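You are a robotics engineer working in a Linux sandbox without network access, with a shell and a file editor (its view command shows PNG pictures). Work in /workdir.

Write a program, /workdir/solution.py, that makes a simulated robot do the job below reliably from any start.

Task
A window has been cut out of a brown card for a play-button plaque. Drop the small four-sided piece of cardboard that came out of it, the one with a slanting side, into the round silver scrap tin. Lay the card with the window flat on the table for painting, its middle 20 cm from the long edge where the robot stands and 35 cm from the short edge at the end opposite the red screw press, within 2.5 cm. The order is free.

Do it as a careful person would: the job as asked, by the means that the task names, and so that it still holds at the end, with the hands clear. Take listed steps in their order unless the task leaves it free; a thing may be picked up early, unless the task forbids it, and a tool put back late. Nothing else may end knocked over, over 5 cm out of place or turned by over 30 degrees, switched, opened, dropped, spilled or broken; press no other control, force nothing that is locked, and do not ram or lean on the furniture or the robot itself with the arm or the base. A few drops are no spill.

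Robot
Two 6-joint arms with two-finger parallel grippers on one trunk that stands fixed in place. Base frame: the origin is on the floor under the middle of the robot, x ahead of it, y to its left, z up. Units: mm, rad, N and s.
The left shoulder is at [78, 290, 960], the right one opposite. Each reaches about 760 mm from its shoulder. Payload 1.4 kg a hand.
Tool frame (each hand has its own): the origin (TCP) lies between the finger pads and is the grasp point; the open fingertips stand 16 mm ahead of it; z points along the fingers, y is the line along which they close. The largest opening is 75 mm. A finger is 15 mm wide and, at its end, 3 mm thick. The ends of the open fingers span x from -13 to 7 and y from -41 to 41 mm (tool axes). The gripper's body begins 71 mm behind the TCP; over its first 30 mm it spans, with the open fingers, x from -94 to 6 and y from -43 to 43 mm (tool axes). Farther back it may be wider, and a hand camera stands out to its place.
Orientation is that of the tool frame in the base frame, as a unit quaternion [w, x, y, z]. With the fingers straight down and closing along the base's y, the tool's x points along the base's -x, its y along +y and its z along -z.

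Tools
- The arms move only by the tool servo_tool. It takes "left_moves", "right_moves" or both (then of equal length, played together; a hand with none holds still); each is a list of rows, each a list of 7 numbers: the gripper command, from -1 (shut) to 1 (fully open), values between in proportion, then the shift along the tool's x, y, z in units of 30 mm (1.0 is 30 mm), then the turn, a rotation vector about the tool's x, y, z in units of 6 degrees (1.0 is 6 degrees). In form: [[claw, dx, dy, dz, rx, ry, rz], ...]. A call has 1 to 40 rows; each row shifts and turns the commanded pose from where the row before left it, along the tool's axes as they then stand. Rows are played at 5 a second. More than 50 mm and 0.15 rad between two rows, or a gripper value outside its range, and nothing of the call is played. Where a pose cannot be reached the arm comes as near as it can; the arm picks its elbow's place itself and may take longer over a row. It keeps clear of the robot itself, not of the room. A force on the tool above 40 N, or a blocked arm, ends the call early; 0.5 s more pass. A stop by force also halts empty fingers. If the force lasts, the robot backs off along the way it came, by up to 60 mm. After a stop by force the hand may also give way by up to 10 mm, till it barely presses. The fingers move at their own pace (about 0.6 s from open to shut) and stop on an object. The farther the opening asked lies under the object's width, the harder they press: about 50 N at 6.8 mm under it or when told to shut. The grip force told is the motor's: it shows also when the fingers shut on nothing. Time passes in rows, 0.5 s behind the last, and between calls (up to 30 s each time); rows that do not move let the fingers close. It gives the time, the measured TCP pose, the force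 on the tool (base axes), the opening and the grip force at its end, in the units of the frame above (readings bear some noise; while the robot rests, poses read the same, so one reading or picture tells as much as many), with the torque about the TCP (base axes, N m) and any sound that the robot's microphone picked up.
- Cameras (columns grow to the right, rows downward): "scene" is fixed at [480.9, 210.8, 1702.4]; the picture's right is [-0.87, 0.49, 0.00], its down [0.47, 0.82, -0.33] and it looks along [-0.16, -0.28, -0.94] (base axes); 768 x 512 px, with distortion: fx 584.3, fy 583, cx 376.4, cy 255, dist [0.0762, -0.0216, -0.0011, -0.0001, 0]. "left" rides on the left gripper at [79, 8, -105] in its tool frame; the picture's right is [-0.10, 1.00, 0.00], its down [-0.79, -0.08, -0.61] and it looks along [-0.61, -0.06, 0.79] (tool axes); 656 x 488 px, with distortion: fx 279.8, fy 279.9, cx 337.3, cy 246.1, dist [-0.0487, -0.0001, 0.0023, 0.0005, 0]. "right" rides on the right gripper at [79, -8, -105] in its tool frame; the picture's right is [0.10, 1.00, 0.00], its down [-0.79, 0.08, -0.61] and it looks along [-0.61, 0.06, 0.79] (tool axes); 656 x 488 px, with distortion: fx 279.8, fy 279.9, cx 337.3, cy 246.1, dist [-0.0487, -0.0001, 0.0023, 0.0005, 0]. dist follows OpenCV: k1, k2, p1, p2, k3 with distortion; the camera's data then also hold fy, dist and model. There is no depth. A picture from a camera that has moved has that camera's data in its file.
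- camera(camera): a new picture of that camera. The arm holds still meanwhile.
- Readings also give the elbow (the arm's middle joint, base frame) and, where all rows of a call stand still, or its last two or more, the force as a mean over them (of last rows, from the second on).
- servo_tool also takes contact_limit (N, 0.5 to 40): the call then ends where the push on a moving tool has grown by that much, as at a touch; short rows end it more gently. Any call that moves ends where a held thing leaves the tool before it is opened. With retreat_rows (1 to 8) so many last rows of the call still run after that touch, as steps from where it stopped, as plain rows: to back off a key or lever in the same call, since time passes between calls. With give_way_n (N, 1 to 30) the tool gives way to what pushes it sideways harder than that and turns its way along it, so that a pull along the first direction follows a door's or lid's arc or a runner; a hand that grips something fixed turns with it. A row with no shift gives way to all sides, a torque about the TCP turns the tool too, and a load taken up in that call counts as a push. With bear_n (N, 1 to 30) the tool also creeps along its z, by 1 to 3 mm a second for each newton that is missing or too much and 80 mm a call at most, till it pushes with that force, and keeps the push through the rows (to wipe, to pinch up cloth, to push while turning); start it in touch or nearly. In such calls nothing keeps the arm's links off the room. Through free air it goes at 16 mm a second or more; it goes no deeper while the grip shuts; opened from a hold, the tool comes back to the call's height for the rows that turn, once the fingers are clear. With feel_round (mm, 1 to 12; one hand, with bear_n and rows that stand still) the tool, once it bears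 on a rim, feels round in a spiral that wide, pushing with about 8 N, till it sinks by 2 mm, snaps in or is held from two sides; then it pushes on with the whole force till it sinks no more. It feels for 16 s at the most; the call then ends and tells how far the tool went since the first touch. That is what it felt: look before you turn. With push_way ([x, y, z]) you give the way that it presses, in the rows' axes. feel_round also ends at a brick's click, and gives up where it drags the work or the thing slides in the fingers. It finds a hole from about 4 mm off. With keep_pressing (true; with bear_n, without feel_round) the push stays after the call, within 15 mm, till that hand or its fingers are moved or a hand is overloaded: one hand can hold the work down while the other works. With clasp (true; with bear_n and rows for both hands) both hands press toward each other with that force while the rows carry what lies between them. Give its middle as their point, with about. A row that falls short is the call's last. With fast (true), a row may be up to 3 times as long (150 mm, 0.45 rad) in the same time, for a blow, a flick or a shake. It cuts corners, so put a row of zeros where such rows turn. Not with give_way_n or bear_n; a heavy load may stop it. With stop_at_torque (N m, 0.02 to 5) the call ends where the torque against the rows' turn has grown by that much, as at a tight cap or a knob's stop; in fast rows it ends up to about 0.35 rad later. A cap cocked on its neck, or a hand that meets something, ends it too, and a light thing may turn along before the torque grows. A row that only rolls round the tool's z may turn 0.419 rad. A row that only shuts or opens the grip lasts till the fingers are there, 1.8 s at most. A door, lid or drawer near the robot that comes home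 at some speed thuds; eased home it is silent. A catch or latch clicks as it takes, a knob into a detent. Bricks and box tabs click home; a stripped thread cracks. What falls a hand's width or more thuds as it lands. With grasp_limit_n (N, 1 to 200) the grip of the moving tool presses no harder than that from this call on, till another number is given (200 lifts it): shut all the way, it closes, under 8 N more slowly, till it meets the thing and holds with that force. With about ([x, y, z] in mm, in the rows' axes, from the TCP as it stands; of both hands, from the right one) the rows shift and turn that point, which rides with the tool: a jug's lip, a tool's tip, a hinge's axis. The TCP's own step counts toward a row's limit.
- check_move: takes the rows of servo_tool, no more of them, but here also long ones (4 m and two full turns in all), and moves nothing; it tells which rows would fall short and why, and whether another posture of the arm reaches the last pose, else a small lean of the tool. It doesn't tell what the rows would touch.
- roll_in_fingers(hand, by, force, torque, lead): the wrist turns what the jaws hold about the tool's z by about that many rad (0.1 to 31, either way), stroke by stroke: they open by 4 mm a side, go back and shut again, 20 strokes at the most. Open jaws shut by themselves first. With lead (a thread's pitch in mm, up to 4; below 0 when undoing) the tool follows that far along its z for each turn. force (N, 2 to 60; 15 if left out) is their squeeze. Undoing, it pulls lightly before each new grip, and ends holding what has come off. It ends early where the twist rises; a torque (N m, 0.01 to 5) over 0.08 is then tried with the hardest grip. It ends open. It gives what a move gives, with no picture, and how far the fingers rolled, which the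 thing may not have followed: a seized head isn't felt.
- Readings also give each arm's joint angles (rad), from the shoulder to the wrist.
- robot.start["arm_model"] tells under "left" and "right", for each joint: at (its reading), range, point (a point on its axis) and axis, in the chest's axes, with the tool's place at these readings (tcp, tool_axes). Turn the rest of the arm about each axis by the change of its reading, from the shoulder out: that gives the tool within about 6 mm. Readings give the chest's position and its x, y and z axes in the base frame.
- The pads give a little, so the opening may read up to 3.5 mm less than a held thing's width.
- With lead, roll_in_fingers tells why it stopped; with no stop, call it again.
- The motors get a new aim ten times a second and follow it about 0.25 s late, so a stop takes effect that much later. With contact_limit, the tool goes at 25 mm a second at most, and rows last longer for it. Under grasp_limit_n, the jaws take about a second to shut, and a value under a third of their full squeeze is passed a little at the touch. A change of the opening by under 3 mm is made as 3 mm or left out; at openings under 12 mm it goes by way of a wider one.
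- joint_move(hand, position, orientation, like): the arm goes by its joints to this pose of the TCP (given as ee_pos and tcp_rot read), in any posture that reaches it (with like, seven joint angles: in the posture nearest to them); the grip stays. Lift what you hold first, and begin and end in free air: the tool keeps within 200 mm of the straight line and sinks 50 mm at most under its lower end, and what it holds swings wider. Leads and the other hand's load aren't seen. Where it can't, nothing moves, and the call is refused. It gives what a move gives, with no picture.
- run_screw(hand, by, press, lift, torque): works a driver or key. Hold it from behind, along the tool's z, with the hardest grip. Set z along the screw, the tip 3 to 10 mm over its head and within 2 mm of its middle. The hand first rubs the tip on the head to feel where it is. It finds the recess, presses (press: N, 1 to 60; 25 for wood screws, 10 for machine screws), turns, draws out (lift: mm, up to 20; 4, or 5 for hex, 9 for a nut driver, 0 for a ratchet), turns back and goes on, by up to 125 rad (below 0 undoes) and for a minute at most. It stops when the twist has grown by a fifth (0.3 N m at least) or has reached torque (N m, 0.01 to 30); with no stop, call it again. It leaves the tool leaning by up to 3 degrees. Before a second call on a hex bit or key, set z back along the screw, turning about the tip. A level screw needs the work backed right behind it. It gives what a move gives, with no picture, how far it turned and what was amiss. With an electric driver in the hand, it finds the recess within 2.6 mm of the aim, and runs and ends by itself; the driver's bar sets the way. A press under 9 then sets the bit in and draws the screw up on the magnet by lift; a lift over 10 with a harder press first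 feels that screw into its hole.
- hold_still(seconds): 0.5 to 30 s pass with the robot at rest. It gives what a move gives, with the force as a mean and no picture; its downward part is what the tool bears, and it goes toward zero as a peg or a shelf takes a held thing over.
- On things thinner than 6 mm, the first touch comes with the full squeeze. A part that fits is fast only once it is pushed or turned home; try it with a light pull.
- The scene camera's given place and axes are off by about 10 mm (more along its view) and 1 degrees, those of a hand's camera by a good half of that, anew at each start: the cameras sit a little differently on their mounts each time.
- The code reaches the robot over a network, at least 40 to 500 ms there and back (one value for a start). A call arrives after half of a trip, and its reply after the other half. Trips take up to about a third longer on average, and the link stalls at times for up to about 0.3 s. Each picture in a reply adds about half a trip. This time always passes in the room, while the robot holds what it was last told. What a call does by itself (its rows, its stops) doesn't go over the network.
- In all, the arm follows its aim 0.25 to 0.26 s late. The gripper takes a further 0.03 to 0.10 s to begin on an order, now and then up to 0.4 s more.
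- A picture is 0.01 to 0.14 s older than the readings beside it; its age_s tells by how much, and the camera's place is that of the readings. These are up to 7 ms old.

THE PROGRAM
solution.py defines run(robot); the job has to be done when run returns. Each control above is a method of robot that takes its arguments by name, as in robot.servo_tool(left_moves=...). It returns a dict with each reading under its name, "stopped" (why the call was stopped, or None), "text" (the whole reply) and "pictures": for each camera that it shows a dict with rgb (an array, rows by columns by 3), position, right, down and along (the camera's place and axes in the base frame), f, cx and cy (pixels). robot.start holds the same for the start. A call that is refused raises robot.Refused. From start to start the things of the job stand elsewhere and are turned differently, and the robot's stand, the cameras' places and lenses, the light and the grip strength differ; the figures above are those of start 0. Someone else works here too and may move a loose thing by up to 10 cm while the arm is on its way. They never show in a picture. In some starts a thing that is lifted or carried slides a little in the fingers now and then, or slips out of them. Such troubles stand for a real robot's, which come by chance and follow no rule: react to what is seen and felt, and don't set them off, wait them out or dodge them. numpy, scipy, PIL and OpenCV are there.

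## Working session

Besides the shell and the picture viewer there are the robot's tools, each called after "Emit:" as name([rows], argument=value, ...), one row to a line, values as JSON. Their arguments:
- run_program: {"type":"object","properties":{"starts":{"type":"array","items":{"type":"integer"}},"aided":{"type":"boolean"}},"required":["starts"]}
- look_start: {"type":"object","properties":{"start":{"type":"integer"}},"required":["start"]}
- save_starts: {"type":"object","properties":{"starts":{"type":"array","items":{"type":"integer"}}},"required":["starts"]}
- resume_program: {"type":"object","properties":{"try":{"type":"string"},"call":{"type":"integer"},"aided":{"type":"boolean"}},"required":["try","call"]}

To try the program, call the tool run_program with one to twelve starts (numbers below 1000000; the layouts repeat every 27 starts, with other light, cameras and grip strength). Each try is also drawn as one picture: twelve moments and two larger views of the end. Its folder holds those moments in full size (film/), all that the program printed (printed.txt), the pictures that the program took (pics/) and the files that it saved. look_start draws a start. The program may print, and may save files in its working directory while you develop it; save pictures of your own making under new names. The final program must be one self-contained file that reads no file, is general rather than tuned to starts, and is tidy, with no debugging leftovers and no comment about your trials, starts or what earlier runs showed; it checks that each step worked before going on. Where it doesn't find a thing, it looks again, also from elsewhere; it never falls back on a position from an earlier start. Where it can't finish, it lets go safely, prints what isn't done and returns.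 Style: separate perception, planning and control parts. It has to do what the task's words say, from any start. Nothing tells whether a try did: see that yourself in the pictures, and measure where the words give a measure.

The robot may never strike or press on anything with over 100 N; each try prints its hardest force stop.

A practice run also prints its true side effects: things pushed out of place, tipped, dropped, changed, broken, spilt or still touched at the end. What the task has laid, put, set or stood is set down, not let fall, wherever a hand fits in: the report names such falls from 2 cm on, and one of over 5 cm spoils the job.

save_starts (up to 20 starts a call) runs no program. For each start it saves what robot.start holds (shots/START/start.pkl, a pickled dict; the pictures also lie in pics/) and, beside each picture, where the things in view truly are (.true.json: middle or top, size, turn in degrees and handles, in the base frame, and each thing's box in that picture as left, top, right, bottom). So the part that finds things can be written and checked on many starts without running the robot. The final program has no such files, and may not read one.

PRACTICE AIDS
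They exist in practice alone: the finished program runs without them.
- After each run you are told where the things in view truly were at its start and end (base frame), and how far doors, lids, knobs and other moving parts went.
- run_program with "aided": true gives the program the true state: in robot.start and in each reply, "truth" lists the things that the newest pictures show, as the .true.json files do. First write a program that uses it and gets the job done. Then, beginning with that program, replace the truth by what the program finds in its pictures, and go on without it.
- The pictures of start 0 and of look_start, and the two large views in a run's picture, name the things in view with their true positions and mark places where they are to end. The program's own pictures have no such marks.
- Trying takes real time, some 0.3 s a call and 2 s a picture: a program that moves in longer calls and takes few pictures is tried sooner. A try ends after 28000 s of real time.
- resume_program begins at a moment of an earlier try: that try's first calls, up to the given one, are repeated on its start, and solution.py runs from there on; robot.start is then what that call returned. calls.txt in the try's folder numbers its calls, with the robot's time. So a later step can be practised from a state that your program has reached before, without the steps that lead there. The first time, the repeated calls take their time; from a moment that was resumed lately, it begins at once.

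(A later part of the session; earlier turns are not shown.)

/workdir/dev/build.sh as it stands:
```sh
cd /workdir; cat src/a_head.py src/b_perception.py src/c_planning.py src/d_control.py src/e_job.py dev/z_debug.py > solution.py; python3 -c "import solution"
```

```bash
cd /workdir && sed -n 420,520p src/b_perception.py; cat src/c_planning.py
```

```text
    contrast = np.clip(sample(light, curves + 5.0 * normals) - sample(light, curves - 5.0 * normals), -0.3, 0.3)
    score = (contrast * view.shows(curves)).mean(axis=1)
    fits = [fit_rim(view, middle, reach / 2) for middle in (expected, *middles[np.argsort(-score)[:4]])]
    middle, free, share = max(fits, key=lambda fit: fit[2] - (norm(fit[0] - expected) > reach))
    print("DBG follow", (middle - expected).round(1), round(free, 2), round(share, 2))
    return middle if share > max(0.25, 0.6 * free) and norm(middle - expected) <= reach else None


def broadest_scrap(view, tin):
    """The width of the broadest piece of cardboard that lies well within the tin."""
    cells = square_grid(40.0, 1.0)
    z = tin[2] - TIN_HEIGHT / 2
    colours = colours_by_tin(view, tin, cells, z)
    to_rim = (tin[2] - z) / (view.pose.p[2] - z) * (view.pose.p[:2] - tin[:2] - cells)
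    brown = (warmth(colours) > 0.21) & (norm(cells + to_rim) < TIN_RADIUS) & (norm(cells) < TIN_RADIUS)
    if not brown.any():
        return 0.0
    brown &= colours[..., 0] > 0.6 * np.percentile(colours[brown][:, 0], 90)
    return 2.0 * ndimage.distance_transform_edt(brown)[norm(cells) < 20.0].max()


# ---------------------------------------------------------------------- table and press

def table_border(view, flat, table_z):
    """Where the bare top ends along rays that fan out from this flat, and which ends are in clear sight."""
    span, reach = 8, np.arange(20.0, 600.0, 1.5)
    ways = circle(1.0, 540)
    points = flat.xy + ways[:, None] * reach[:, None]
    pixels = view.pixels(np.c_[points.reshape(-1, 2), np.full(points.size // 2, table_z)]).reshape(points.shape)
    light = ndimage.uniform_filter1d(np.log(view.colours(pixels) + 20.0), 3, axis=1)
    light = np.dstack([light.mean(axis=2), 1.7 * (light[..., 0] - light[..., 2])])
    hidden = ~view.shows(pixels)
    step = (abs(light[:, span:] - light[:, :-span]).max(axis=2) > 0.09) | hidden[:, span:]
    step[:, :45] &= (distance_outside(points[:, :45].reshape(-1, 2), flat.loops()[:1]) > 12.0).reshape(-1, 45)
    step[:, -span:] = True
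    rays, window = np.arange(len(ways))[:, None], step.argmax(axis=1)[:, None] + np.arange(span + 4)
    window = np.minimum(window, len(reach) - 1)
    slope = abs(np.gradient(light[rays, window], axis=1)).max(axis=2)
    first_steep = (slope > 0.7 * slope.max(axis=1, keepdims=True)).argmax(axis=1)
    ends = points[rays[:, 0], window[:, 0] + first_steep]
    return ends, ~hidden[rays, window].any(axis=1) & (slope.max(axis=1) > 0.014) & (window[:, -1] < len(reach) - span)


def find_edge(ends, clear, inward, spread):
    """The straight edge, facing about this way, at which many rays end and which few pass; or None."""
    best, support = None, 25
    for angle in heading(inward) + np.arange(-spread, spread, deg(0.5)):
        way = turn2(angle)[:, 0]
        depth = ends @ way
        offsets = np.arange(depth.min(), np.median(depth), 1.0)[:, None]
        counts = np.sum(clear & (abs(depth - offsets) < 2.0), axis=1)
        if counts.max(initial=0) > support:
            best, support = Edge(way, offsets[counts.argmax(), 0]), counts.max()
    if best is None or np.sum(best.distance(ends) < -8.0) > support:
        return None
    for reach in (4.0, 2.5):
        points = ends[clear & (abs(best.distance(ends)) < reach)]
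        middle = points.mean(axis=0)
        along, across = np.linalg.svd(points - middle, full_matrices=False)[2]
        way = across * np.sign(across @ best.inward)
        best = Edge(way, middle @ way)
    gaps = np.diff(np.sort(points @ along))
    return best if gaps[gaps < 15.0].sum() > 130.0 else None


def table_edges(view, flat, table_z, press_way=None):
    """The long edge by the robot and the short edge away from the press; None where not seen."""
    ends, clear = table_border(view, flat, table_z)
    long_edge = find_edge(ends, clear, np.array([1.0, 0.0]), deg(35))
    if long_edge is None or press_way is None:
        return long_edge, None
    inward = turn2(np.pi / 2) @ long_edge.inward
    clear &= long_edge.distance(ends) > 8.0
    return long_edge, find_edge(ends, clear, inward * np.sign(inward @ press_way), deg(4))


def red_patch(view):
    """The way to the largest deep red thing in the picture, and the solid angle that it fills."""
    r, g, b = np.moveaxis(view.smooth, 2, 0)
    red = (r > 45) & (r > 1.7 * g) & (r > 1.45 * b) & (g < 1.15 * b + 5)
    count, labels = cv2.connectedComponents(cv2.dilate(red.astype(np.uint8), np.ones((15, 15), np.uint8)))
    best = UP, 0.0
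    for label in range(1, count):
        rows, columns = np.nonzero(red & (labels == label))
        ways = np.c_[view.rays(np.c_[columns, rows]), np.ones(len(rows))]
        size = np.sum(norm(ways) ** -3.0) / view.f ** 2
        if size > best[1]:
            best = view.pose.R @ ways.mean(axis=0), size
    return best


# ======================================================================================
# Planning
# ======================================================================================

ELBOW = 2                            # its place among the joints
EASY_BEND, LEAST_BEND = 0.65, 0.4    # of the elbow: a stretched arm reads and moves poorly


class Chain:
    """The kinematics of one arm, in the base frame.

    The tool truly stands turned about its TCP, as if the wrist joints read wrong by wrist_errors."""

    def __init__(self, start, side):
        model = start["arm_model"][side]
        chest = Pose(np.array(start["chest axes"], float).T, np.array(start["chest position"], float))
        self.moving = [i for i, axis in enumerate(model["axis"]) if any(axis)]
        self.at, self.limits, points, axes = (np.array(model[key], float)[self.moving]
                                              for key in ("at", "range", "point", "axis"))
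        self.points = chest.apply(points)
        self.shoulder = self.points[0, :2]
        self.axes = axes @ chest.R.T / norm(axes)[:, None]
        self.tool = chest @ Pose(turn(rotvec_of(np.array(model["tool_axes"]).T)), np.array(model["tcp"]))
        self.wrist_errors = np.zeros(3)

    def forward(self, joints):
        """The tool's pose, the joints' axes and a point on each."""
        link, axes, points = Pose(np.eye(3), np.zeros(3)), [], []
        for point, axis, change in zip(self.points, self.axes, joints - self.at):
            axes.append(link.R @ axis)
            points.append(link.apply(point))
            link = link @ turn_about(point, axis * change)
        return link @ self.tool, np.array(axes), np.array(points)

    def solve(self, target):
        """The joint angles that come nearest to this pose of the tool, and whether they give it."""
        joints = self.at.copy()
        for _ in range(30):
            tool, axes, points = self.forward(joints)
            miss = np.r_[target.p - tool.p, 200.0 * rotvec_of(target.R @ tool.R.T)]
            if norm(miss) < 0.5:
                return joints, True
            jacobian = np.c_[np.cross(axes, tool.p - points), 200.0 * axes]
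            step = np.linalg.solve(jacobian @ jacobian.T + 50.0 * np.eye(6), jacobian @ miss)
            joints += step * min(1.0, 0.5 / abs(step).max())
            joints[ELBOW] = max(joints[ELBOW], 0.1)
        return joints, False

    def wrist_axes(self, joints):
        return self.forward(joints)[1][3:].T

    def reading_for(self, target):
        """What the arm reads when the tool truly has this pose."""
        axes = self.wrist_axes(self.solve(target)[0])
        return Pose(turn(-axes @ self.wrist_errors) @ target.R, target.p)

    def reaches(self, target, bend=EASY_BEND):
        joints, solved = self.solve(self.reading_for(target))
        return (solved and joints[ELBOW] > bend
                and min((joints - self.limits[:, 0]).min(), (self.limits[:, 1] - joints).min()) > 0.13)

    def bearing(self, xy):
        return heading(xy[:2] - self.shoulder)


def orientation(yaw, pitch, roll=0.0):
    """Fingers down, rolled, swung forward by pitch, and facing yaw; the camera is behind them."""
    return turn(UP * yaw) @ np.diag([-1.0, 1.0, -1.0]) @ turn([0.0, -pitch, 0.0]) @ turn([roll, 0.0, 0.0])


def gap_to_tin(points, tin):
    """The least distance between these points and the tin's wall."""
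    if tin is None:
        return np.inf
    beside = abs(norm(points[:, :2] - tin[:2]) - TIN_RADIUS - TIN_WALL / 2)
    return np.hypot(beside, np.maximum(points[:, 2] - tin[2], 0.0)).min() - TIN_WALL / 2


def viewing_pose(chain, mount, point, distance, least_pitch):
    """The steepest pose in reach whose camera sees the point just clear of the fingertips."""
    for pitch in np.arange(least_pitch, deg(56), deg(5)):
        R = orientation(0.0, pitch)
        sight = R @ mount.R @ [0.0, -np.sin(deg(17)), np.cos(deg(17))]
        pose = Pose(R, point - distance * sight - R @ mount.p)
        if chain.reaches(pose):
            return pose
    return None


@dataclass
class Grip:
    """A way to pinch a flat with the fingertips down on the table, in the flat's own frame."""
    point: tuple
    across: float        # direction of the line along which the fingers close
    width: float
    opening: float       # of the fingers as they come down
    pitch: float = 0.0
    flipped: bool = False

    def pose(self, flat, table_z):
        line = flat.place(turn2(self.across)[:, 0]) - flat.xy
        R = orientation(heading(line) + (np.pi / 2 if self.flipped else -np.pi / 2), self.pitch)
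        lowest = TIP + [min(5.0, 25.0 * self.pitch), 0.0, 0.0]
        return Pose(R, np.r_[flat.place(self.point), table_z] - R @ lowest)


CUT_OUT_GRIPS = [Grip((-11.0, 0.0), np.pi / 2, 49.0, 68.0)]
CARD_GRIPS = [Grip((-4.0, 29.3), np.pi / 2, 12.5, 36.0), Grip((-22.0, 29.6), np.pi / 2, 12.5, 36.0),
              Grip((-23.0, -30.3), np.pi / 2, 11.5, 36.0)]
CUT_OUT_TOUCHES = [Grip(point, across, 0.0, 14.0) for across in deg([90, 45, 135, 0])
                   for point in ((-7.0, 3.0), (-12.0, -8.0), (-12.0, 10.0), (3.0, 10.0))]


def grip_choices(grips):
    """All variants of these grips, the most upright first."""
    for pitch in deg(np.arange(0.0, 41.0, 5.0)):
        for grip in grips:
            for flipped in (False, True):
                yield replace(grip, pitch=pitch, flipped=flipped)


def is_feasible(chain, grip, flat, table_z, tin, gap, bend):
    pose = grip.pose(flat, table_z)
    return (abs(wrap(heading(-pose.R[:, 0]) - chain.bearing(pose.p))) < deg(110)
            and gap_to_tin(pose.apply(hand_points(grip.opening)), tin) > gap
            and chain.reaches(pose, bend) and chain.reaches(pose.shifted(UP * HOVER), bend))


def plan_grip(chain, grips, flat, table_z, tin):
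    """The most upright of these grips that has room, or None."""
    for gap, bend in ((14.0, EASY_BEND), (8.0, EASY_BEND), (8.0, LEAST_BEND)):
        for grip in grip_choices(grips):
            if is_feasible(chain, grip, flat, table_z, tin, gap, bend):
                return grip
    return None


def plan_draw(chain, flat, table_z, tin, long_edge):
    """A touch on the cut-out and a shift that takes it clear of the tin to be gripped, or None."""
    touch = plan_grip(chain, CUT_OUT_TOUCHES, flat, table_z, tin)
    if touch is None:
        return None
    for way in heading(flat.xy - tin[:2]) + deg([0, -30, 30, -60, 60, -85, 85]):
        drawn = replace(flat, xy=flat.xy + DRAW * turn2(way)[:, 0])
        if ((long_edge is None or long_edge.distance(drawn.xy) > min(55.0, long_edge.distance(flat.xy)))
                and is_feasible(chain, touch, drawn, table_z, tin, 8.0, LEAST_BEND)
                and plan_grip(chain, CUT_OUT_GRIPS, drawn, table_z, tin)):
            return touch, drawn.xy - flat.xy
    return None


def is_way_clear(grip, card, laid, table_z, tin, gap):
    """Whether the card and the hand pass the tin on the straight way between these places."""
    for share in np.linspace(0.2, 1.0, 5):
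        between = replace(card, xy=card.xy + share * (laid.xy - card.xy), yaw=card.yaw + share * (laid.yaw - card.yaw))
        rim = np.insert(points_round(between.loops()[0], 5.0), 2, table_z, axis=1)
        if gap_to_tin(np.vstack([rim, grip.pose(between, table_z).apply(hand_points(grip.opening))]), tin) < gap:
            return False
    return True


def plan_lay(chain, card, goal, table_z, tin):
    """A grip for the card and how the card is to lie at the goal, or None."""
    for gap, bend in ((14.0, EASY_BEND), (6.0, EASY_BEND), (6.0, LEAST_BEND)):
        grips = [grip for grip in grip_choices(CARD_GRIPS) if is_feasible(chain, grip, card, table_z, tin, gap, bend)]
        options = [(grip, change) for grip in grips for change in deg([0, -15, 15, -30, 30, -50, 50, -70, 70, -90, 90])]
        for grip, change in sorted(options, key=lambda option: option[0].pitch + 0.5 * abs(option[1])):
            laid = replace(card, xy=goal, yaw=card.yaw + change)
            if (is_way_clear(grip, card, laid, table_z, tin, gap)
                    and is_feasible(chain, grip, laid, table_z, tin, gap, bend)):
                return grip, laid
    return None


def dropping_pose(R, held, width, tin):
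    """The lowest pose of this orientation with the held outline (tool frame) amid the tin's mouth."""
    hand, table_z, piece = hand_points(width + RELEASE), tin[2] - TIN_HEIGHT, held @ R.T
    middle, _ = cv2.minEnclosingCircle(piece[:, :2].astype(np.float32))
    pose = Pose(R, np.r_[tin[:2] - middle, table_z + 16.0 - piece[:, 2].min()])
    while gap_to_tin(pose.apply(hand), tin) < 7.0 or pose.apply(hand)[:, 2].min() < table_z + 20.0:
        pose = pose.shifted(2.0 * UP)
    return pose


def plan_drop(chain, held, width, tin):
    """The pose in which the held outline dips aslant into the tin with most room, or None."""
    options = []
    for swing in deg([0, -20, 20, -45, 45]):
        for pitch in deg([30, 40, 45, 50, 55]):
            for roll in deg([0, -15, 15, -30, 30]):
                pose = dropping_pose(orientation(chain.bearing(tin) + swing, pitch, roll), held, width, tin)
                piece = pose.apply(held) - tin
                room, dip = TIN_RADIUS - norm(piece[:, :2]).max(), -piece[:, 2].min()
                merit = min(room, 7.0) + 0.15 * min(dip, 15.0) - 2.0 * abs(roll) - 2.0 * pitch - abs(swing)
                options.append((merit, pose))
    for bend in (EASY_BEND, LEAST_BEND):
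        for _, pose in sorted(options, key=lambda option: -option[0]):
            if chain.reaches(pose, bend) and chain.reaches(pose.shifted(UP * OVER_TIN), bend):
                return pose
    return None


def goal_between(long_edge, short_edge):
    return np.linalg.solve([long_edge.inward, short_edge.inward],
                           [long_edge.offset + FROM_LONG_EDGE, short_edge.offset + FROM_SHORT_EDGE])
```

```bash
cd /workdir && cat src/d_control.py src/e_job.py
```

```text
# ======================================================================================
# Control
# ======================================================================================

@dataclass
class Load:
    """What a hand holds."""
    name: str
    width: float
    outline: np.ndarray      # in the tool frame
    origin: Pose             # of the tool when it took hold

    @property
    def sliding_way(self):
        """The one way in which it can slide between the fingers, in the tool frame."""
        return np.cross(UP @ self.origin.R, [0.0, 1.0, 0.0])


class Arm:
    """One arm: its moves, its camera, and what has been learnt of the errors of its readings."""

    def __init__(self, robot, side):
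        self.robot, self.side = robot, side
        self.chain = Chain(robot.start, side)
        self.take_readings(robot.start)
        self.command, self.asked_opening = self.read, FULL_OPENING
        self.open_views = [View(robot.start["pictures"][side])]
        self.given_mount = self.read.inverse() @ self.open_views[0].pose
        self.mount, self.mount_known = self.given_mount, False
        self.lean_sd, self.yaw_known = deg(3.0), False
        self.table_z, self.height_sd = None, 20.0
        self.load = None

    def take_readings(self, reply):
        w, x, y, z = reply[self.side + "_tcp_rot"]
        self.read = Pose(Rotation.from_quat([x, y, z, w]).as_matrix(),
                         np.array(reply[self.side + "_ee_pos"], float))
        self.joints = np.array(reply[self.side + "_joint angles"], float)[self.chain.moving]
        self.opening = reply[self.side + "_opening"]

    @property
    def tool(self):
        """The tool's pose, corrected."""
        return Pose(turn(self.chain.wrist_axes(self.joints) @ self.chain.wrist_errors) @ self.read.R, self.read.p)

    def learn_turn(self, rotvec):
        self.chain.wrist_errors += np.linalg.lstsq(self.chain.wrist_axes(self.joints), rotvec, rcond=0.1)[0]

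    def doubt(self):
        """Gives the next look more room to correct the hand's lean and height."""
        self.lean_sd, self.height_sd = max(self.lean_sd, deg(1.5)), max(self.height_sd, 10.0)

    def picture(self):
        """A new view from the hand's camera, with the camera's corrected pose."""
        view = View(self.robot.camera(camera=self.side)["pictures"][self.side])
        self.read = view.pose @ self.given_mount.inverse()
        if not self.mount_known and self.opening > FULL_OPENING - 0.5:
            self.open_views.append(view)
            mount = mount_from_fingertips(self.open_views, self.given_mount) if len(self.open_views) > 2 else None
            if mount is not None:
                self.mount, self.mount_known = mount, True
        view.pose = self.tool @ self.mount
        for part in (*finger_points(self.opening), BODY_POINTS):
            view.hide(self.tool.apply(part))
        if self.load:
            view.hide(self.tool.apply(self.load.outline))
        return view

    def play(self, command, pace, rests=0, **limits):
        """Leads the commanded pose straight to this one, pace mm a row. False if cut short."""
        shift, rotvec = command.p - self.command.p, rotvec_of(self.command.R.T @ command.R)
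        count = int(np.clip(np.ceil(max(norm(shift) / pace, norm(rotvec) / min(0.12, 0.008 * pace))), 1, 36))
        claw = 2.0 * self.asked_opening / FULL_OPENING - 1.0
        rows = [[claw, *(shift @ self.command.R @ turn(rotvec * i / count) / count / 30.0),
                 *(rotvec / count / deg(6.0))] for i in range(count)]
        rows += [[claw] + [0.0] * 6] * rests
        reply = self.robot.servo_tool(**{self.side + "_moves": np.array(rows).tolist()}, **limits)
        self.take_readings(reply)
        whole = not reply["stopped"] and "out of reach" not in reply["text"]
        if not whole:
            print("DBG short:", [l for l in reply["text"].split("\n") if "reach" in l or "stopped" in l])
        self.command = command if whole else self.read
        return whole

    def move(self, target, pace=30.0):
        return self.play(self.chain.reading_for(target), pace)

    def shift(self, shift, pace=12.0):
        return self.play(self.command.shifted(shift), pace)

    def settle(self, target, within, height_within=np.inf, angle_within=deg(0.6)):
        """Takes up what the soft joints leave between the tool and the target."""
        for _ in range(6):
            tool = self.tool
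            shift, rotvec = target.p - tool.p, rotvec_of(target.R @ tool.R.T)
            if abs(shift[2]) < height_within:
                shift[2] = 0.0
            tilt = rotvec @ tool.R * [1.0, 0.4, 0.4]
            print("DBG settle", shift.round(1), np.degrees(rotvec @ tool.R).round(1))
            if norm(shift) < within and norm(tilt) < angle_within:
                return True
            if not self.play(Pose(turn(rotvec) @ self.command.R, self.command.p + shift), 12.0):
                return False
        return norm(shift) < 2 * within and norm(tilt) < 2 * angle_within

    def glide(self, target, step=45.0):
        """Goes straight to the target in short stretches, each steered by where the tool is."""
        start = self.tool
        rotvec = rotvec_of(target.R @ start.R.T)
        count = int(np.ceil(max(norm(target.p - start.p) / step, norm(rotvec) / deg(15), 1.0)))
        lag = (self.command.p - self.read.p) * [1.0, 1.0, 0.0]
        for share in np.arange(1, count + 1) / count:
            aim = self.chain.reading_for(Pose(turn(share * rotvec) @ start.R, start.p + share * (target.p - start.p)))
            if not self.play(Pose(aim.R @ self.read.R.T @ self.command.R, aim.p + lag), 12.0):
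                return False
            lag = self.command.p - self.read.p
        return True

    def rise(self, height):
        """Goes straight up till the TCP is at about this height."""
        target = Pose(self.tool.R, np.r_[self.read.p[:2], height])
        if self.read.p[2] < height - 3.0:
            return self.move(target.shifted(7.0 * UP), 12.0)
        return True

    def holds(self, width):
        return abs(self.opening - width + 1.0) < 4.5

    def set_fingers(self, opening, **limits):
        self.asked_opening = opening
        return self.play(self.command, 30.0, rests=2, **limits)

    def release(self, opening):
        self.set_fingers(min(opening, FULL_OPENING))
        self.load = None

    def touch_down(self, expected_z, within):
        """Lowers the hand till something stops it. False unless that is about at the expected height."""
        drop = max(self.read.p[2] - expected_z + 4.0, self.command.p[2] - expected_z + 7.0)
        for _ in range(6):
            before = self.read.p[2]
            if not self.shift(-drop * UP, pace=4.0):
                return False
            print("DBG touch", round(drop, 1), round(self.read.p[2] - expected_z, 1), round(self.command.p[2] - expected_z, 1))
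            if drop <= 4.0 and before - self.read.p[2] < 0.7 and self.read.p[2] < expected_z + within:
                return True
            drop = 4.0
        return False


# ======================================================================================
# The job
# ======================================================================================

class Setback(Exception):
    """A step has not worked; the part of the job that it belongs to is begun anew."""


@dataclass
class Look:
    view: View
    flats: dict
    tin: np.ndarray

    def shows(self, name):
        return self.tin is not None if name == "tin" else name in self.flats


class Job:
    def __init__(self, robot):
        self.robot = robot
        self.arms = [Arm(robot, side) for side in SIDES]
        self.safe_z = min(arm.read.p[2] for arm in self.arms) - 15.0
        self.table_z = None
        self.places = {}            # where each thing was last seen, by any camera
        self.flats = {}             # how each flat thing then lay
        self.tin = None             # where a hand's camera, which is truer, last saw the tin
        self.long_edge = None       # as the scene camera sees it
        self.press_way = None
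        self.cut_out_taken = False

    # ------------------------------------------------------------------------- looking

    def note(self, flats, tin):
        self.flats.update(flats)
        self.places.update({name: flat.xy for name, flat in flats.items()})
        if tin is not None:
            self.places["tin"] = tin[:2]

    def look_from_above(self):
        """Notes what the scene camera shows."""
        view = View(self.robot.camera(camera="scene")["pictures"]["scene"])
        sightings = find_flats(view, SHAPES, self.table_z, deg(0.6), 40.0)
        for sighting in sightings.values():
            self.table_z = self.table_z or sighting.table_z
            self.long_edge = self.long_edge or table_edges(view, sighting.flat, sighting.table_z)[0]
        tin = None if self.table_z is None else find_tin(view, self.table_z, 15.0)
        self.note({name: sighting.flat for name, sighting in sightings.items()}, tin)
        print("DBG scene", {k: v.round().tolist() for k, v in self.places.items()}, list(sightings), tin is not None, self.table_z, self.long_edge, record(view, self.table_z))

    def look(self, arm, names=tuple(SHAPES)):
        """Notes what the hand's camera shows; flats in view also tell how the hand truly leans."""
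        view = arm.picture()
        arm.table_z = arm.table_z or self.table_z
        sightings = find_flats(view, names, arm.table_z, arm.lean_sd, arm.height_sd)
        flats = self.level(arm, view, sightings) if sightings else {}
        tin = None if arm.table_z is None else find_tin(view, arm.table_z, arm.height_sd)
        self.note(flats, tin)
        if tin is not None:
            self.tin = tin[:2]
        print("DBG look", arm.side, {k: (f.xy.round(1).tolist(), round(float(np.degrees(f.yaw)), 1), f.mirrored) for k, f in flats.items()}, "tin", None if tin is None else tin.round(1), "z", arm.table_z and round(arm.table_z, 1), np.degrees(arm.chain.wrist_errors).round(1), arm.mount_known, record(view, arm.table_z, arm))
        return Look(view, flats, tin)

    def level(self, arm, view, sightings):
        """Corrects the arm and the view by these sightings; gives the flats as they then lie."""
        first = next(iter(sightings.values()))
        lean, table_z, yaw = first.lean, first.table_z, 0.0
        view.pose = turn_about(view.pose.p, lean) @ view.pose
        if self.long_edge and not arm.yaw_known:
            edge = table_edges(view, first.flat, table_z)[0]
            if edge and abs(wrap(heading(self.long_edge.inward) - heading(edge.inward))) < deg(12):
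                yaw, arm.yaw_known = wrap(heading(self.long_edge.inward) - heading(edge.inward)), True
        tool = arm.tool
        arm.learn_turn(rotvec_of(turn(UP * yaw) @ turn(lean)))
        camera = Pose(turn(UP * yaw) @ turn(lean) @ tool.R, tool.p) @ arm.mount
        change, view.pose = camera @ view.pose.inverse(), camera
        arm.table_z, arm.lean_sd, arm.height_sd = table_z + change.p[2], deg(0.5), 4.0
        self.table_z = self.table_z or arm.table_z
        return {name: replace(s.flat, xy=change.apply(np.r_[s.flat.xy, table_z])[:2], yaw=s.flat.yaw + yaw)
                for name, s in sightings.items()}

    def look_at(self, arm, xy, distance, least_pitch=0.0):
        table_z = arm.table_z or self.table_z
        pose = viewing_pose(arm.chain, arm.mount, np.r_[xy, table_z], distance, least_pitch)
        if pose is None:
            return Look(None, {}, None)
        if arm.load is None:
            arm.asked_opening = FULL_OPENING
        arm.move(pose, 15.0 if arm.load else 30.0)
        self.check_load(arm)
        return self.look(arm, () if arm.load else tuple(SHAPES))

    def spot(self, arm, name, distance):
        """Looks at a thing where it was last seen and, if it isn't there, round about that place."""
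        place = self.places[name]
        for shift, distance in (((0.0, 0.0), distance), ((80.0, 0.0), 340.0), ((-60.0, 40.0), 340.0)):
            look = self.look_at(arm, place + shift, distance)
            if look.shows(name):
                return look
            arm.doubt()
        del self.places[name]
        raise Setback(f"the {name} was not where it had been seen")

    def park(self, arm, yaw=deg(45)):
        """Takes the hand up and aside, where its camera looks along the table."""
        if arm.table_z is not None:
            arm.rise(arm.table_z + TIN_HEIGHT + 50.0)
        sign = SIDES[arm.side]
        arm.asked_opening = FULL_OPENING
        pose = Pose(orientation(sign * yaw, deg(70)), np.array([350.0, sign * 470.0, self.safe_z]))
        if norm(arm.read.p - pose.p) > 20.0 or norm(rotvec_of(pose.R.T @ arm.tool.R)) > deg(5):
            arm.move(pose, 40.0)

    def park_all(self, but=None):
        for arm in self.arms:
            if arm is not but:
                self.park(arm)

    def find_press(self):
        """Looks toward both ends of the table and notes the way to the red press."""
        for yaw in deg([45, 75, 15]):
            patches = [(0.0, 0.0)] * 2
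            for arm in self.arms:
                self.park(arm, yaw)
                way, size = red_patch(arm.picture())
                if way[1] * SIDES[arm.side] > 0.3 * norm(way):
                    patches.append((size, SIDES[arm.side]))
            patches.sort(reverse=True)
            print("DBG press", patches)
            if patches[0][0] > max(6e-4, 2.5 * patches[1][0]):
                self.press_way = np.array([0.0, patches[0][1]])
                return
        raise Setback("the red press was not found")

    def place_of(self, name):
        """Where a thing was last seen. One that is lost is looked for from above,
        then with the hands' cameras along the table."""
        if name not in self.places:
            self.park_all()
            self.look_from_above()
        for arm in self.arms:
            if name not in self.places:
                self.sweep(arm, name)
        if name not in self.places:
            raise Setback(f"the {name} was not found")
        return self.places[name]

    def sweep(self, arm, name):
        for x, y in ((330.0, 350.0), (330.0, 130.0), (460.0, 130.0), (460.0, 350.0)):
            arm.move(Pose(orientation(0.0, deg(15)), np.array([x, y * SIDES[arm.side], self.safe_z])))
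            if self.look(arm).shows(name):
                break
        self.park(arm)

    def tin_for(self, arm):
        return None if self.tin is None else np.r_[self.tin, (arm.table_z or self.table_z) + TIN_HEIGHT]

    def take_arm(self, places, is_able=lambda arm: True):
        """Gives the able arm with the shortest way to the farthest of these places; parks the other."""
        arms = sorted(self.arms, key=lambda arm: max(norm(xy - arm.chain.shoulder) for xy in places))
        arm = next((arm for arm in arms if is_able(arm)), arms[0])
        self.park_all(but=arm)
        return arm

    # ------------------------------------------------------------------------ handling

    def pinch(self, arm, name, flat, plan):
        """Brings the fingertips down on both sides of the flat and closes them lightly.

        Gives the grip, and the flat as it lay."""
        for _ in range(4):
            grip = plan(flat)
            if grip is None:
                raise Setback(f"no grip on the {name} is in reach")
            print("DBG", grip)
            arm.asked_opening = grip.opening
            flat, in_place = self.come_down(arm, name, grip, flat)
            if in_place:
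                arm.set_fingers(0.0, grasp_limit_n=PINCH_FORCE)
                print("DBG closed", arm.opening)
                if not arm.holds(grip.width):
                    raise Setback(f"the fingers missed the {name}")
                squeezed = arm.tool.inverse().apply(np.r_[flat.place(grip.point), arm.table_z]) * [0.0, 1.0, 0.0]
                arm.load = Load(name, grip.width, arm.tool.inverse().apply(flat.outline(arm.table_z)) - squeezed, arm.tool)
                return grip, flat
            arm.rise(arm.table_z + TIP[2] + HOVER)
            if flat is None:
                break
        raise Setback(f"the {name} did not stay where it was seen")

    def come_down(self, arm, name, grip, flat):
        """Lowers the open fingers by stages, looking at each. Gives the flat as last seen,
        and whether the fingertips stand on the table beside it."""
        for stage, slack in (("above", 25.0), ("near", 9.0), ("down", 5.0)):
            target = grip.pose(flat, arm.table_z)
            if stage != "down":
                arm.move(target.shifted(UP * HOVER), 25.0)
            if stage == "near":
                arm.move(target.shifted(UP * 7.0), 12.0)
            if stage != "above" and not arm.settle(target, 1.5, angle_within=deg(0.4)):
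                return flat, False
            if stage == "down" and not arm.touch_down(target.p[2], 5.0):
                return flat, False
            flat = self.look(arm, [name]).flats.get(name)
            if flat is None:
                return None, False
            target, tool = grip.pose(flat, arm.table_z), arm.tool
            if (norm(target.p[:2] - tool.p[:2]) > slack or norm(rotvec_of(target.R.T @ tool.R)) > deg(slack)
                    or gap_to_tin(target.apply(hand_points(grip.opening)), self.tin_for(arm)) < 3.0):
                return flat, False
        return flat, True

    def check_load(self, arm):
        if arm.load and not arm.holds(arm.load.width):
            name, arm.load = arm.load.name, None
            raise Setback(f"the {name} slipped out of the fingers")

    def let_go(self, arm):
        """Lays what the hand still holds back on the table, opens the fingers and takes the hand up."""
        if arm.load and arm.holds(arm.load.width):
            place = arm.load.origin
            if arm.read.p[2] > place.p[2] + 2 * CARRY:
                arm.rise(place.p[2] + TIN_HEIGHT + 30.0)
                arm.move(place.shifted(UP * (TIN_HEIGHT + 30.0)), 15.0)
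                arm.move(place.shifted(UP * CARRY), 12.0)
            arm.touch_down(place.p[2], 12.0)
            self.places[arm.load.name] = arm.tool.apply(arm.load.outline).mean(axis=0)[:2]
        if arm.asked_opening == 0.0:
            arm.release(arm.opening + 2 * RELEASE)
        if arm.table_z is not None:
            arm.rise(arm.table_z + TIP[2] + HOVER)

    # ------------------------------------------------------------- the cut-out and the tin

    def scrap_cut_out(self):
        if self.cut_out_taken and self.tin_holds_cut_out():
            return

        def plan(arm, flat):
            return plan_grip(arm.chain, CUT_OUT_GRIPS, flat, arm.table_z or self.table_z, self.tin_for(arm))

        arm = self.take_arm([self.place_of("cut-out"), self.place_of("tin")],
                            lambda arm: plan(arm, self.flats["cut-out"]))
        self.spot(arm, "tin", 330.0)
        flat = self.spot(arm, "cut-out", 260.0).flats["cut-out"]
        for _ in range(3):
            if plan(arm, flat):
                break
            self.draw_from_tin(arm, flat)
            flat = self.spot(arm, "cut-out", 260.0).flats["cut-out"]
        self.pinch(arm, "cut-out", flat, lambda flat: plan(arm, flat))
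        self.cut_out_taken = True
        del self.places["cut-out"]
        self.drop_into_tin(arm)
        if not self.tin_holds_cut_out(arm):
            raise Setback("the cut-out was not seen in the tin")

    def draw_from_tin(self, arm, flat):
        """Sets the fingertips on a cut-out that lies too near the tin for a grip and draws it away."""
        plan = plan_draw(arm.chain, flat, arm.table_z, self.tin_for(arm), self.long_edge)
        if plan is None:
            raise Setback("no grip on the cut-out is in reach")
        touch, shift = plan
        print("DBG draw", touch, shift)
        arm.asked_opening = touch.opening
        if self.come_down(arm, "cut-out", touch, flat)[1]:
            arm.shift(1.4 * np.r_[shift, 0.0], 5.0)      # the soft arm falls short
        arm.rise(arm.table_z + TIP[2] + HOVER)

    def tin_holds_cut_out(self, arm=None):
        look = self.spot(arm or self.take_arm([self.place_of("tin")]), "tin", 230.0)
        print("DBG scrap", broadest_scrap(look.view, look.tin))
        return "cut-out" not in look.flats and broadest_scrap(look.view, look.tin) > BROADER_THAN_OFFCUTS

    def drop_into_tin(self, arm):
        arm.rise(arm.table_z + TIN_HEIGHT + 40.0)
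        self.check_load(arm)
        for earlier_dips in range(4):
            pose = plan_drop(arm.chain, arm.load.outline, arm.load.width, self.tin_for(arm))
            if pose is None:
                raise Setback("the tin is out of reach")
            print("DBG drop", (pose.p - self.tin_for(arm)).round(), np.degrees(Rotation.from_matrix(pose.R @ np.diag([-1.0, 1, -1])).as_euler("ZYX")).round(), "dip", round(self.tin_for(arm)[2] - pose.apply(arm.load.outline)[:, 2].min()), "r", norm(pose.apply(arm.load.outline)[:, :2] - self.tin).max().round(1))
            if self.dip_into_tin(arm, pose, last_look=earlier_dips < 2):
                arm.release(arm.load.width + RELEASE)
                arm.rise(arm.read.p[2] + 40.0)
                return
            arm.rise(pose.p[2] + OVER_TIN + 20.0)
            self.spot(arm, "tin", 300.0)
        raise Setback("the tin did not stay where it was seen")

    def dip_into_tin(self, arm, pose, last_look):
        """Lowers the load into the tin's mouth by stages, steering by the rim. False if that is lost.

        At the last stage the load hides much of the rim, so that look may be left out."""
        tin, load = self.tin_for(arm), arm.load
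        arm.move(pose.shifted(UP * OVER_TIN), 15.0)
        for reach, height, height_within in ((36.0, OVER_TIN / 2, 6.0), (12.0, 0.0, 3.0)):
            self.check_load(arm)
            view = arm.picture()
            print("DBG dip", reach, record(view, arm.table_z, arm, tin, reach))
            tin = follow_tin(view, tin, reach)
            if tin is None:
                return False
            load.outline += load.sliding_way * slide_of(view, arm.tool.apply(load.outline), arm.tool.R @ load.sliding_way)
            pose = dropping_pose(pose.R, load.outline, load.width, tin)
            arm.glide(pose.shifted(UP * height))
            arm.settle(pose.shifted(UP * height), 2.0, height_within, deg(2))
        self.check_load(arm)
        view = arm.picture()
        print("DBG dip", 7.0, record(view, arm.table_z, arm, tin, 7.0))
        return not last_look or follow_tin(view, tin, 7.0) is not None

    # ------------------------------------------------------------------------- the card

    def survey_card(self, arm):
        """The card and its goal, from one picture that shows the card and both edges."""
        for aside, distance, pitch in ((110.0, 430.0, 25), (0.0, 430.0, 25), (170.0, 500.0, 35), (50.0, 520.0, 35)):
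            look = self.look_at(arm, self.places["card"] - aside * self.press_way, distance, deg(pitch))
            if look.shows("card"):
                card = look.flats["card"]
                long_edge, short_edge = table_edges(look.view, card, arm.table_z, self.press_way)
                if long_edge and short_edge:
                    print("DBG edges", long_edge.distance(card.xy), short_edge.distance(card.xy), goal_between(long_edge, short_edge))
                    return card, goal_between(long_edge, short_edge)
        del self.places["card"]
        raise Setback("the card and the table's edges were not seen together")

    def lay_card(self):
        if self.press_way is None:
            self.find_press()
        arm = self.take_arm([self.place_of("card") - 100.0 * self.press_way])
        card, goal = self.survey_card(arm)
        for _ in range(2):
            if norm(card.xy - goal) < TOLERANCE / 2:
                return
            self.carry_card(arm, card, goal)
            card, goal = self.survey_card(arm)
        if norm(card.xy - goal) > TOLERANCE - 5.0:
            raise Setback(f"the card lies {norm(card.xy - goal):.0f} mm from its place")

    def carry_card(self, arm, surveyed, goal):
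        def plan(card):
            drift = card.xy - surveyed.xy       # a small one is the survey's error, which the goal shares
            place = goal + drift if norm(drift) < 15.0 else goal
            return plan_lay(arm.chain, card, place, arm.table_z, self.tin_for(arm)) or (None, None)

        grip, card = self.pinch(arm, "card", surveyed, lambda card: plan(card)[0])
        laid = plan(card)[1]
        start = arm.tool
        target = grip.pose(laid, arm.table_z) @ grip.pose(card, arm.table_z).inverse() @ start
        print("DBG lay", np.degrees(laid.yaw - card.yaw))
        arm.rise(start.p[2] + CARRY)
        self.check_load(arm)
        arrived = arm.glide(target.shifted(UP * CARRY)) and arm.settle(target, 2.0, angle_within=deg(1))
        self.places["card"] = arm.tool.apply(arm.load.outline).mean(axis=0)[:2]
        self.check_load(arm)
        if not arrived:
            raise Setback("the hand did not get to the card's place")
        if not arm.touch_down(target.p[2], 12.0):
            raise Setback("the table was not felt under the card")
        arm.release(grip.opening)
        arm.rise(target.p[2] + HOVER)

    # ---------------------------------------------------------------------------- in all

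    def attempt(self, part, tries=8):
        """Does a part of the job, anew after each setback. Gives None, or what is amiss."""
        trouble = None
        for _ in range(tries):
            try:
                part()
                return None
            except (Setback, self.robot.Refused) as setback:
                trouble = str(setback)
                print("Setback:", trouble)
                for arm in self.arms:
                    self.let_go(arm)
                    arm.doubt()
        return trouble

    def run(self):
        self.attempt(self.find_press, tries=1)
        self.park_all()
        self.look_from_above()
        troubles = {"the cut-out is not in the tin": self.attempt(self.scrap_cut_out),
                    "the card is not at its place": self.attempt(self.lay_card)}
        self.park_all()
        for undone, trouble in troubles.items():
            if trouble:
                print(f"Not done: {undone} ({trouble}).")
        if not any(troubles.values()):
            print("Done: the cut-out is in the tin and the card lies at its place.")


def run(robot):
    Job(robot).run()
```

```bash
cd /workdir && sh dev/build.sh; rm -f log.txt; cat dev/z_debug.py; ls runs | tail -30
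```

```text
import builtins as _b, pickle as _pk
_log, _recs, _state = open("log.txt", "w"), [], {"truth": {}, "pics": 0}


def print(*a):
    _b.print(*a, file=_log, flush=True)
    if not str(a[0]).startswith(("DBG", "  ")):
        _b.print(*a)


def record(view, z, arm=None, tin=None, reach=None):
    r = dict(index=_state["pics"], cam=arm.side if arm else "scene", R=view.pose.R, p=view.pose.p, z=z, truth=dict(_state["truth"]),
             lean_sd=arm.lean_sd if arm else deg(.6), height_sd=arm.height_sd if arm else 40., tin=tin, stage={36.: 0, 12.: 1, 7.: 2}.get(reach))
    if arm:
        r.update(tool=(arm.tool.R, arm.tool.p), opening=arm.opening, load=arm.load.outline.copy() if arm.load else None)
    _recs.append(r)
    _pk.dump(_recs, open("records.pkl", "wb"))
    return ""


class _Spy:
    def __init__(self, robot):
        self._r, self._last, self._n, self.job = robot, {}, 0, None
        self._truth(robot.start)
        self.start = dict(robot.start)
        if not all(side in self.start.get("pictures", {}) for side in SIDES):
            print("resumed with", list(self.start))
            self.start["pictures"] = {side: robot.camera(camera=side)["pictures"][side] for side in SIDES}

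    def _truth(self, reply):
        for t in reply.get("truth") or []:
            if t.get("name") in ("cardboard cut-out", "scrap tin", "window card"):
                now = (tuple(t["centre"]), t.get("yaw"), t.get("tilt"))
                _state["truth"][t["name"]] = (np.array(now[0]), *now[1:])
                if self._last.get(t["name"]) != now:
                    extra = ""
                    for arm in self.job.arms if self.job else []:
                        if arm.load and arm.load.name in t["name"] and arm.side + "_ee_pos" in reply and "cardboard" * (arm.load.name == "card") not in ("cardboard" if "cut" in t["name"] else "x",):
                            arm.take_readings(reply)
                            extra = f"in tool {arm.tool.inverse().apply(np.array(now[0])).round()} tool tilt {np.degrees(np.arccos((arm.tool.R @ arm.load.origin.R.T)[2, 2])):.0f} opening {arm.opening}"
                    print("   TRUE", t["name"], *now, extra)
                self._last[t["name"]] = now

    def __getattr__(self, name):
        f = getattr(self._r, name)
        if name not in ("camera", "servo_tool", "hold_still", "joint_move"):
            return f

        def call(**kw):
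            reply = f(**kw)
            self._n += 1
            if name == "camera":
                _state["pics"] += 1
                print("   pic #" + str(_state["pics"]), "call", self._n, kw["camera"])
            elif reply.get("stopped") or "sound" in reply["text"].lower():
                print("   call", self._n, reply.get("stopped"), [l for l in reply["text"].split("\n") if "sound" in l.lower()])
            self._truth(reply)
            return reply
        return call


def run(robot):
    spy = _Spy(robot)
    spy.job = Job(spy)
    spy.job.run()
014_start25
015_start13
016_start10
016_start22
016_start24
016_start26
016_start28
016_start31
016_start33
016_start34
016_start35
016_start38
017_start33
017_start40
017_start41
017_start42
017_start43
017_start44
017_start45
017_start46
017_start47
017_start48
017_start49
017_start50
looks000.pkl
looks011.pkl
looks012.pkl
looks013.pkl
looks014.pkl
looks016.pkl
```

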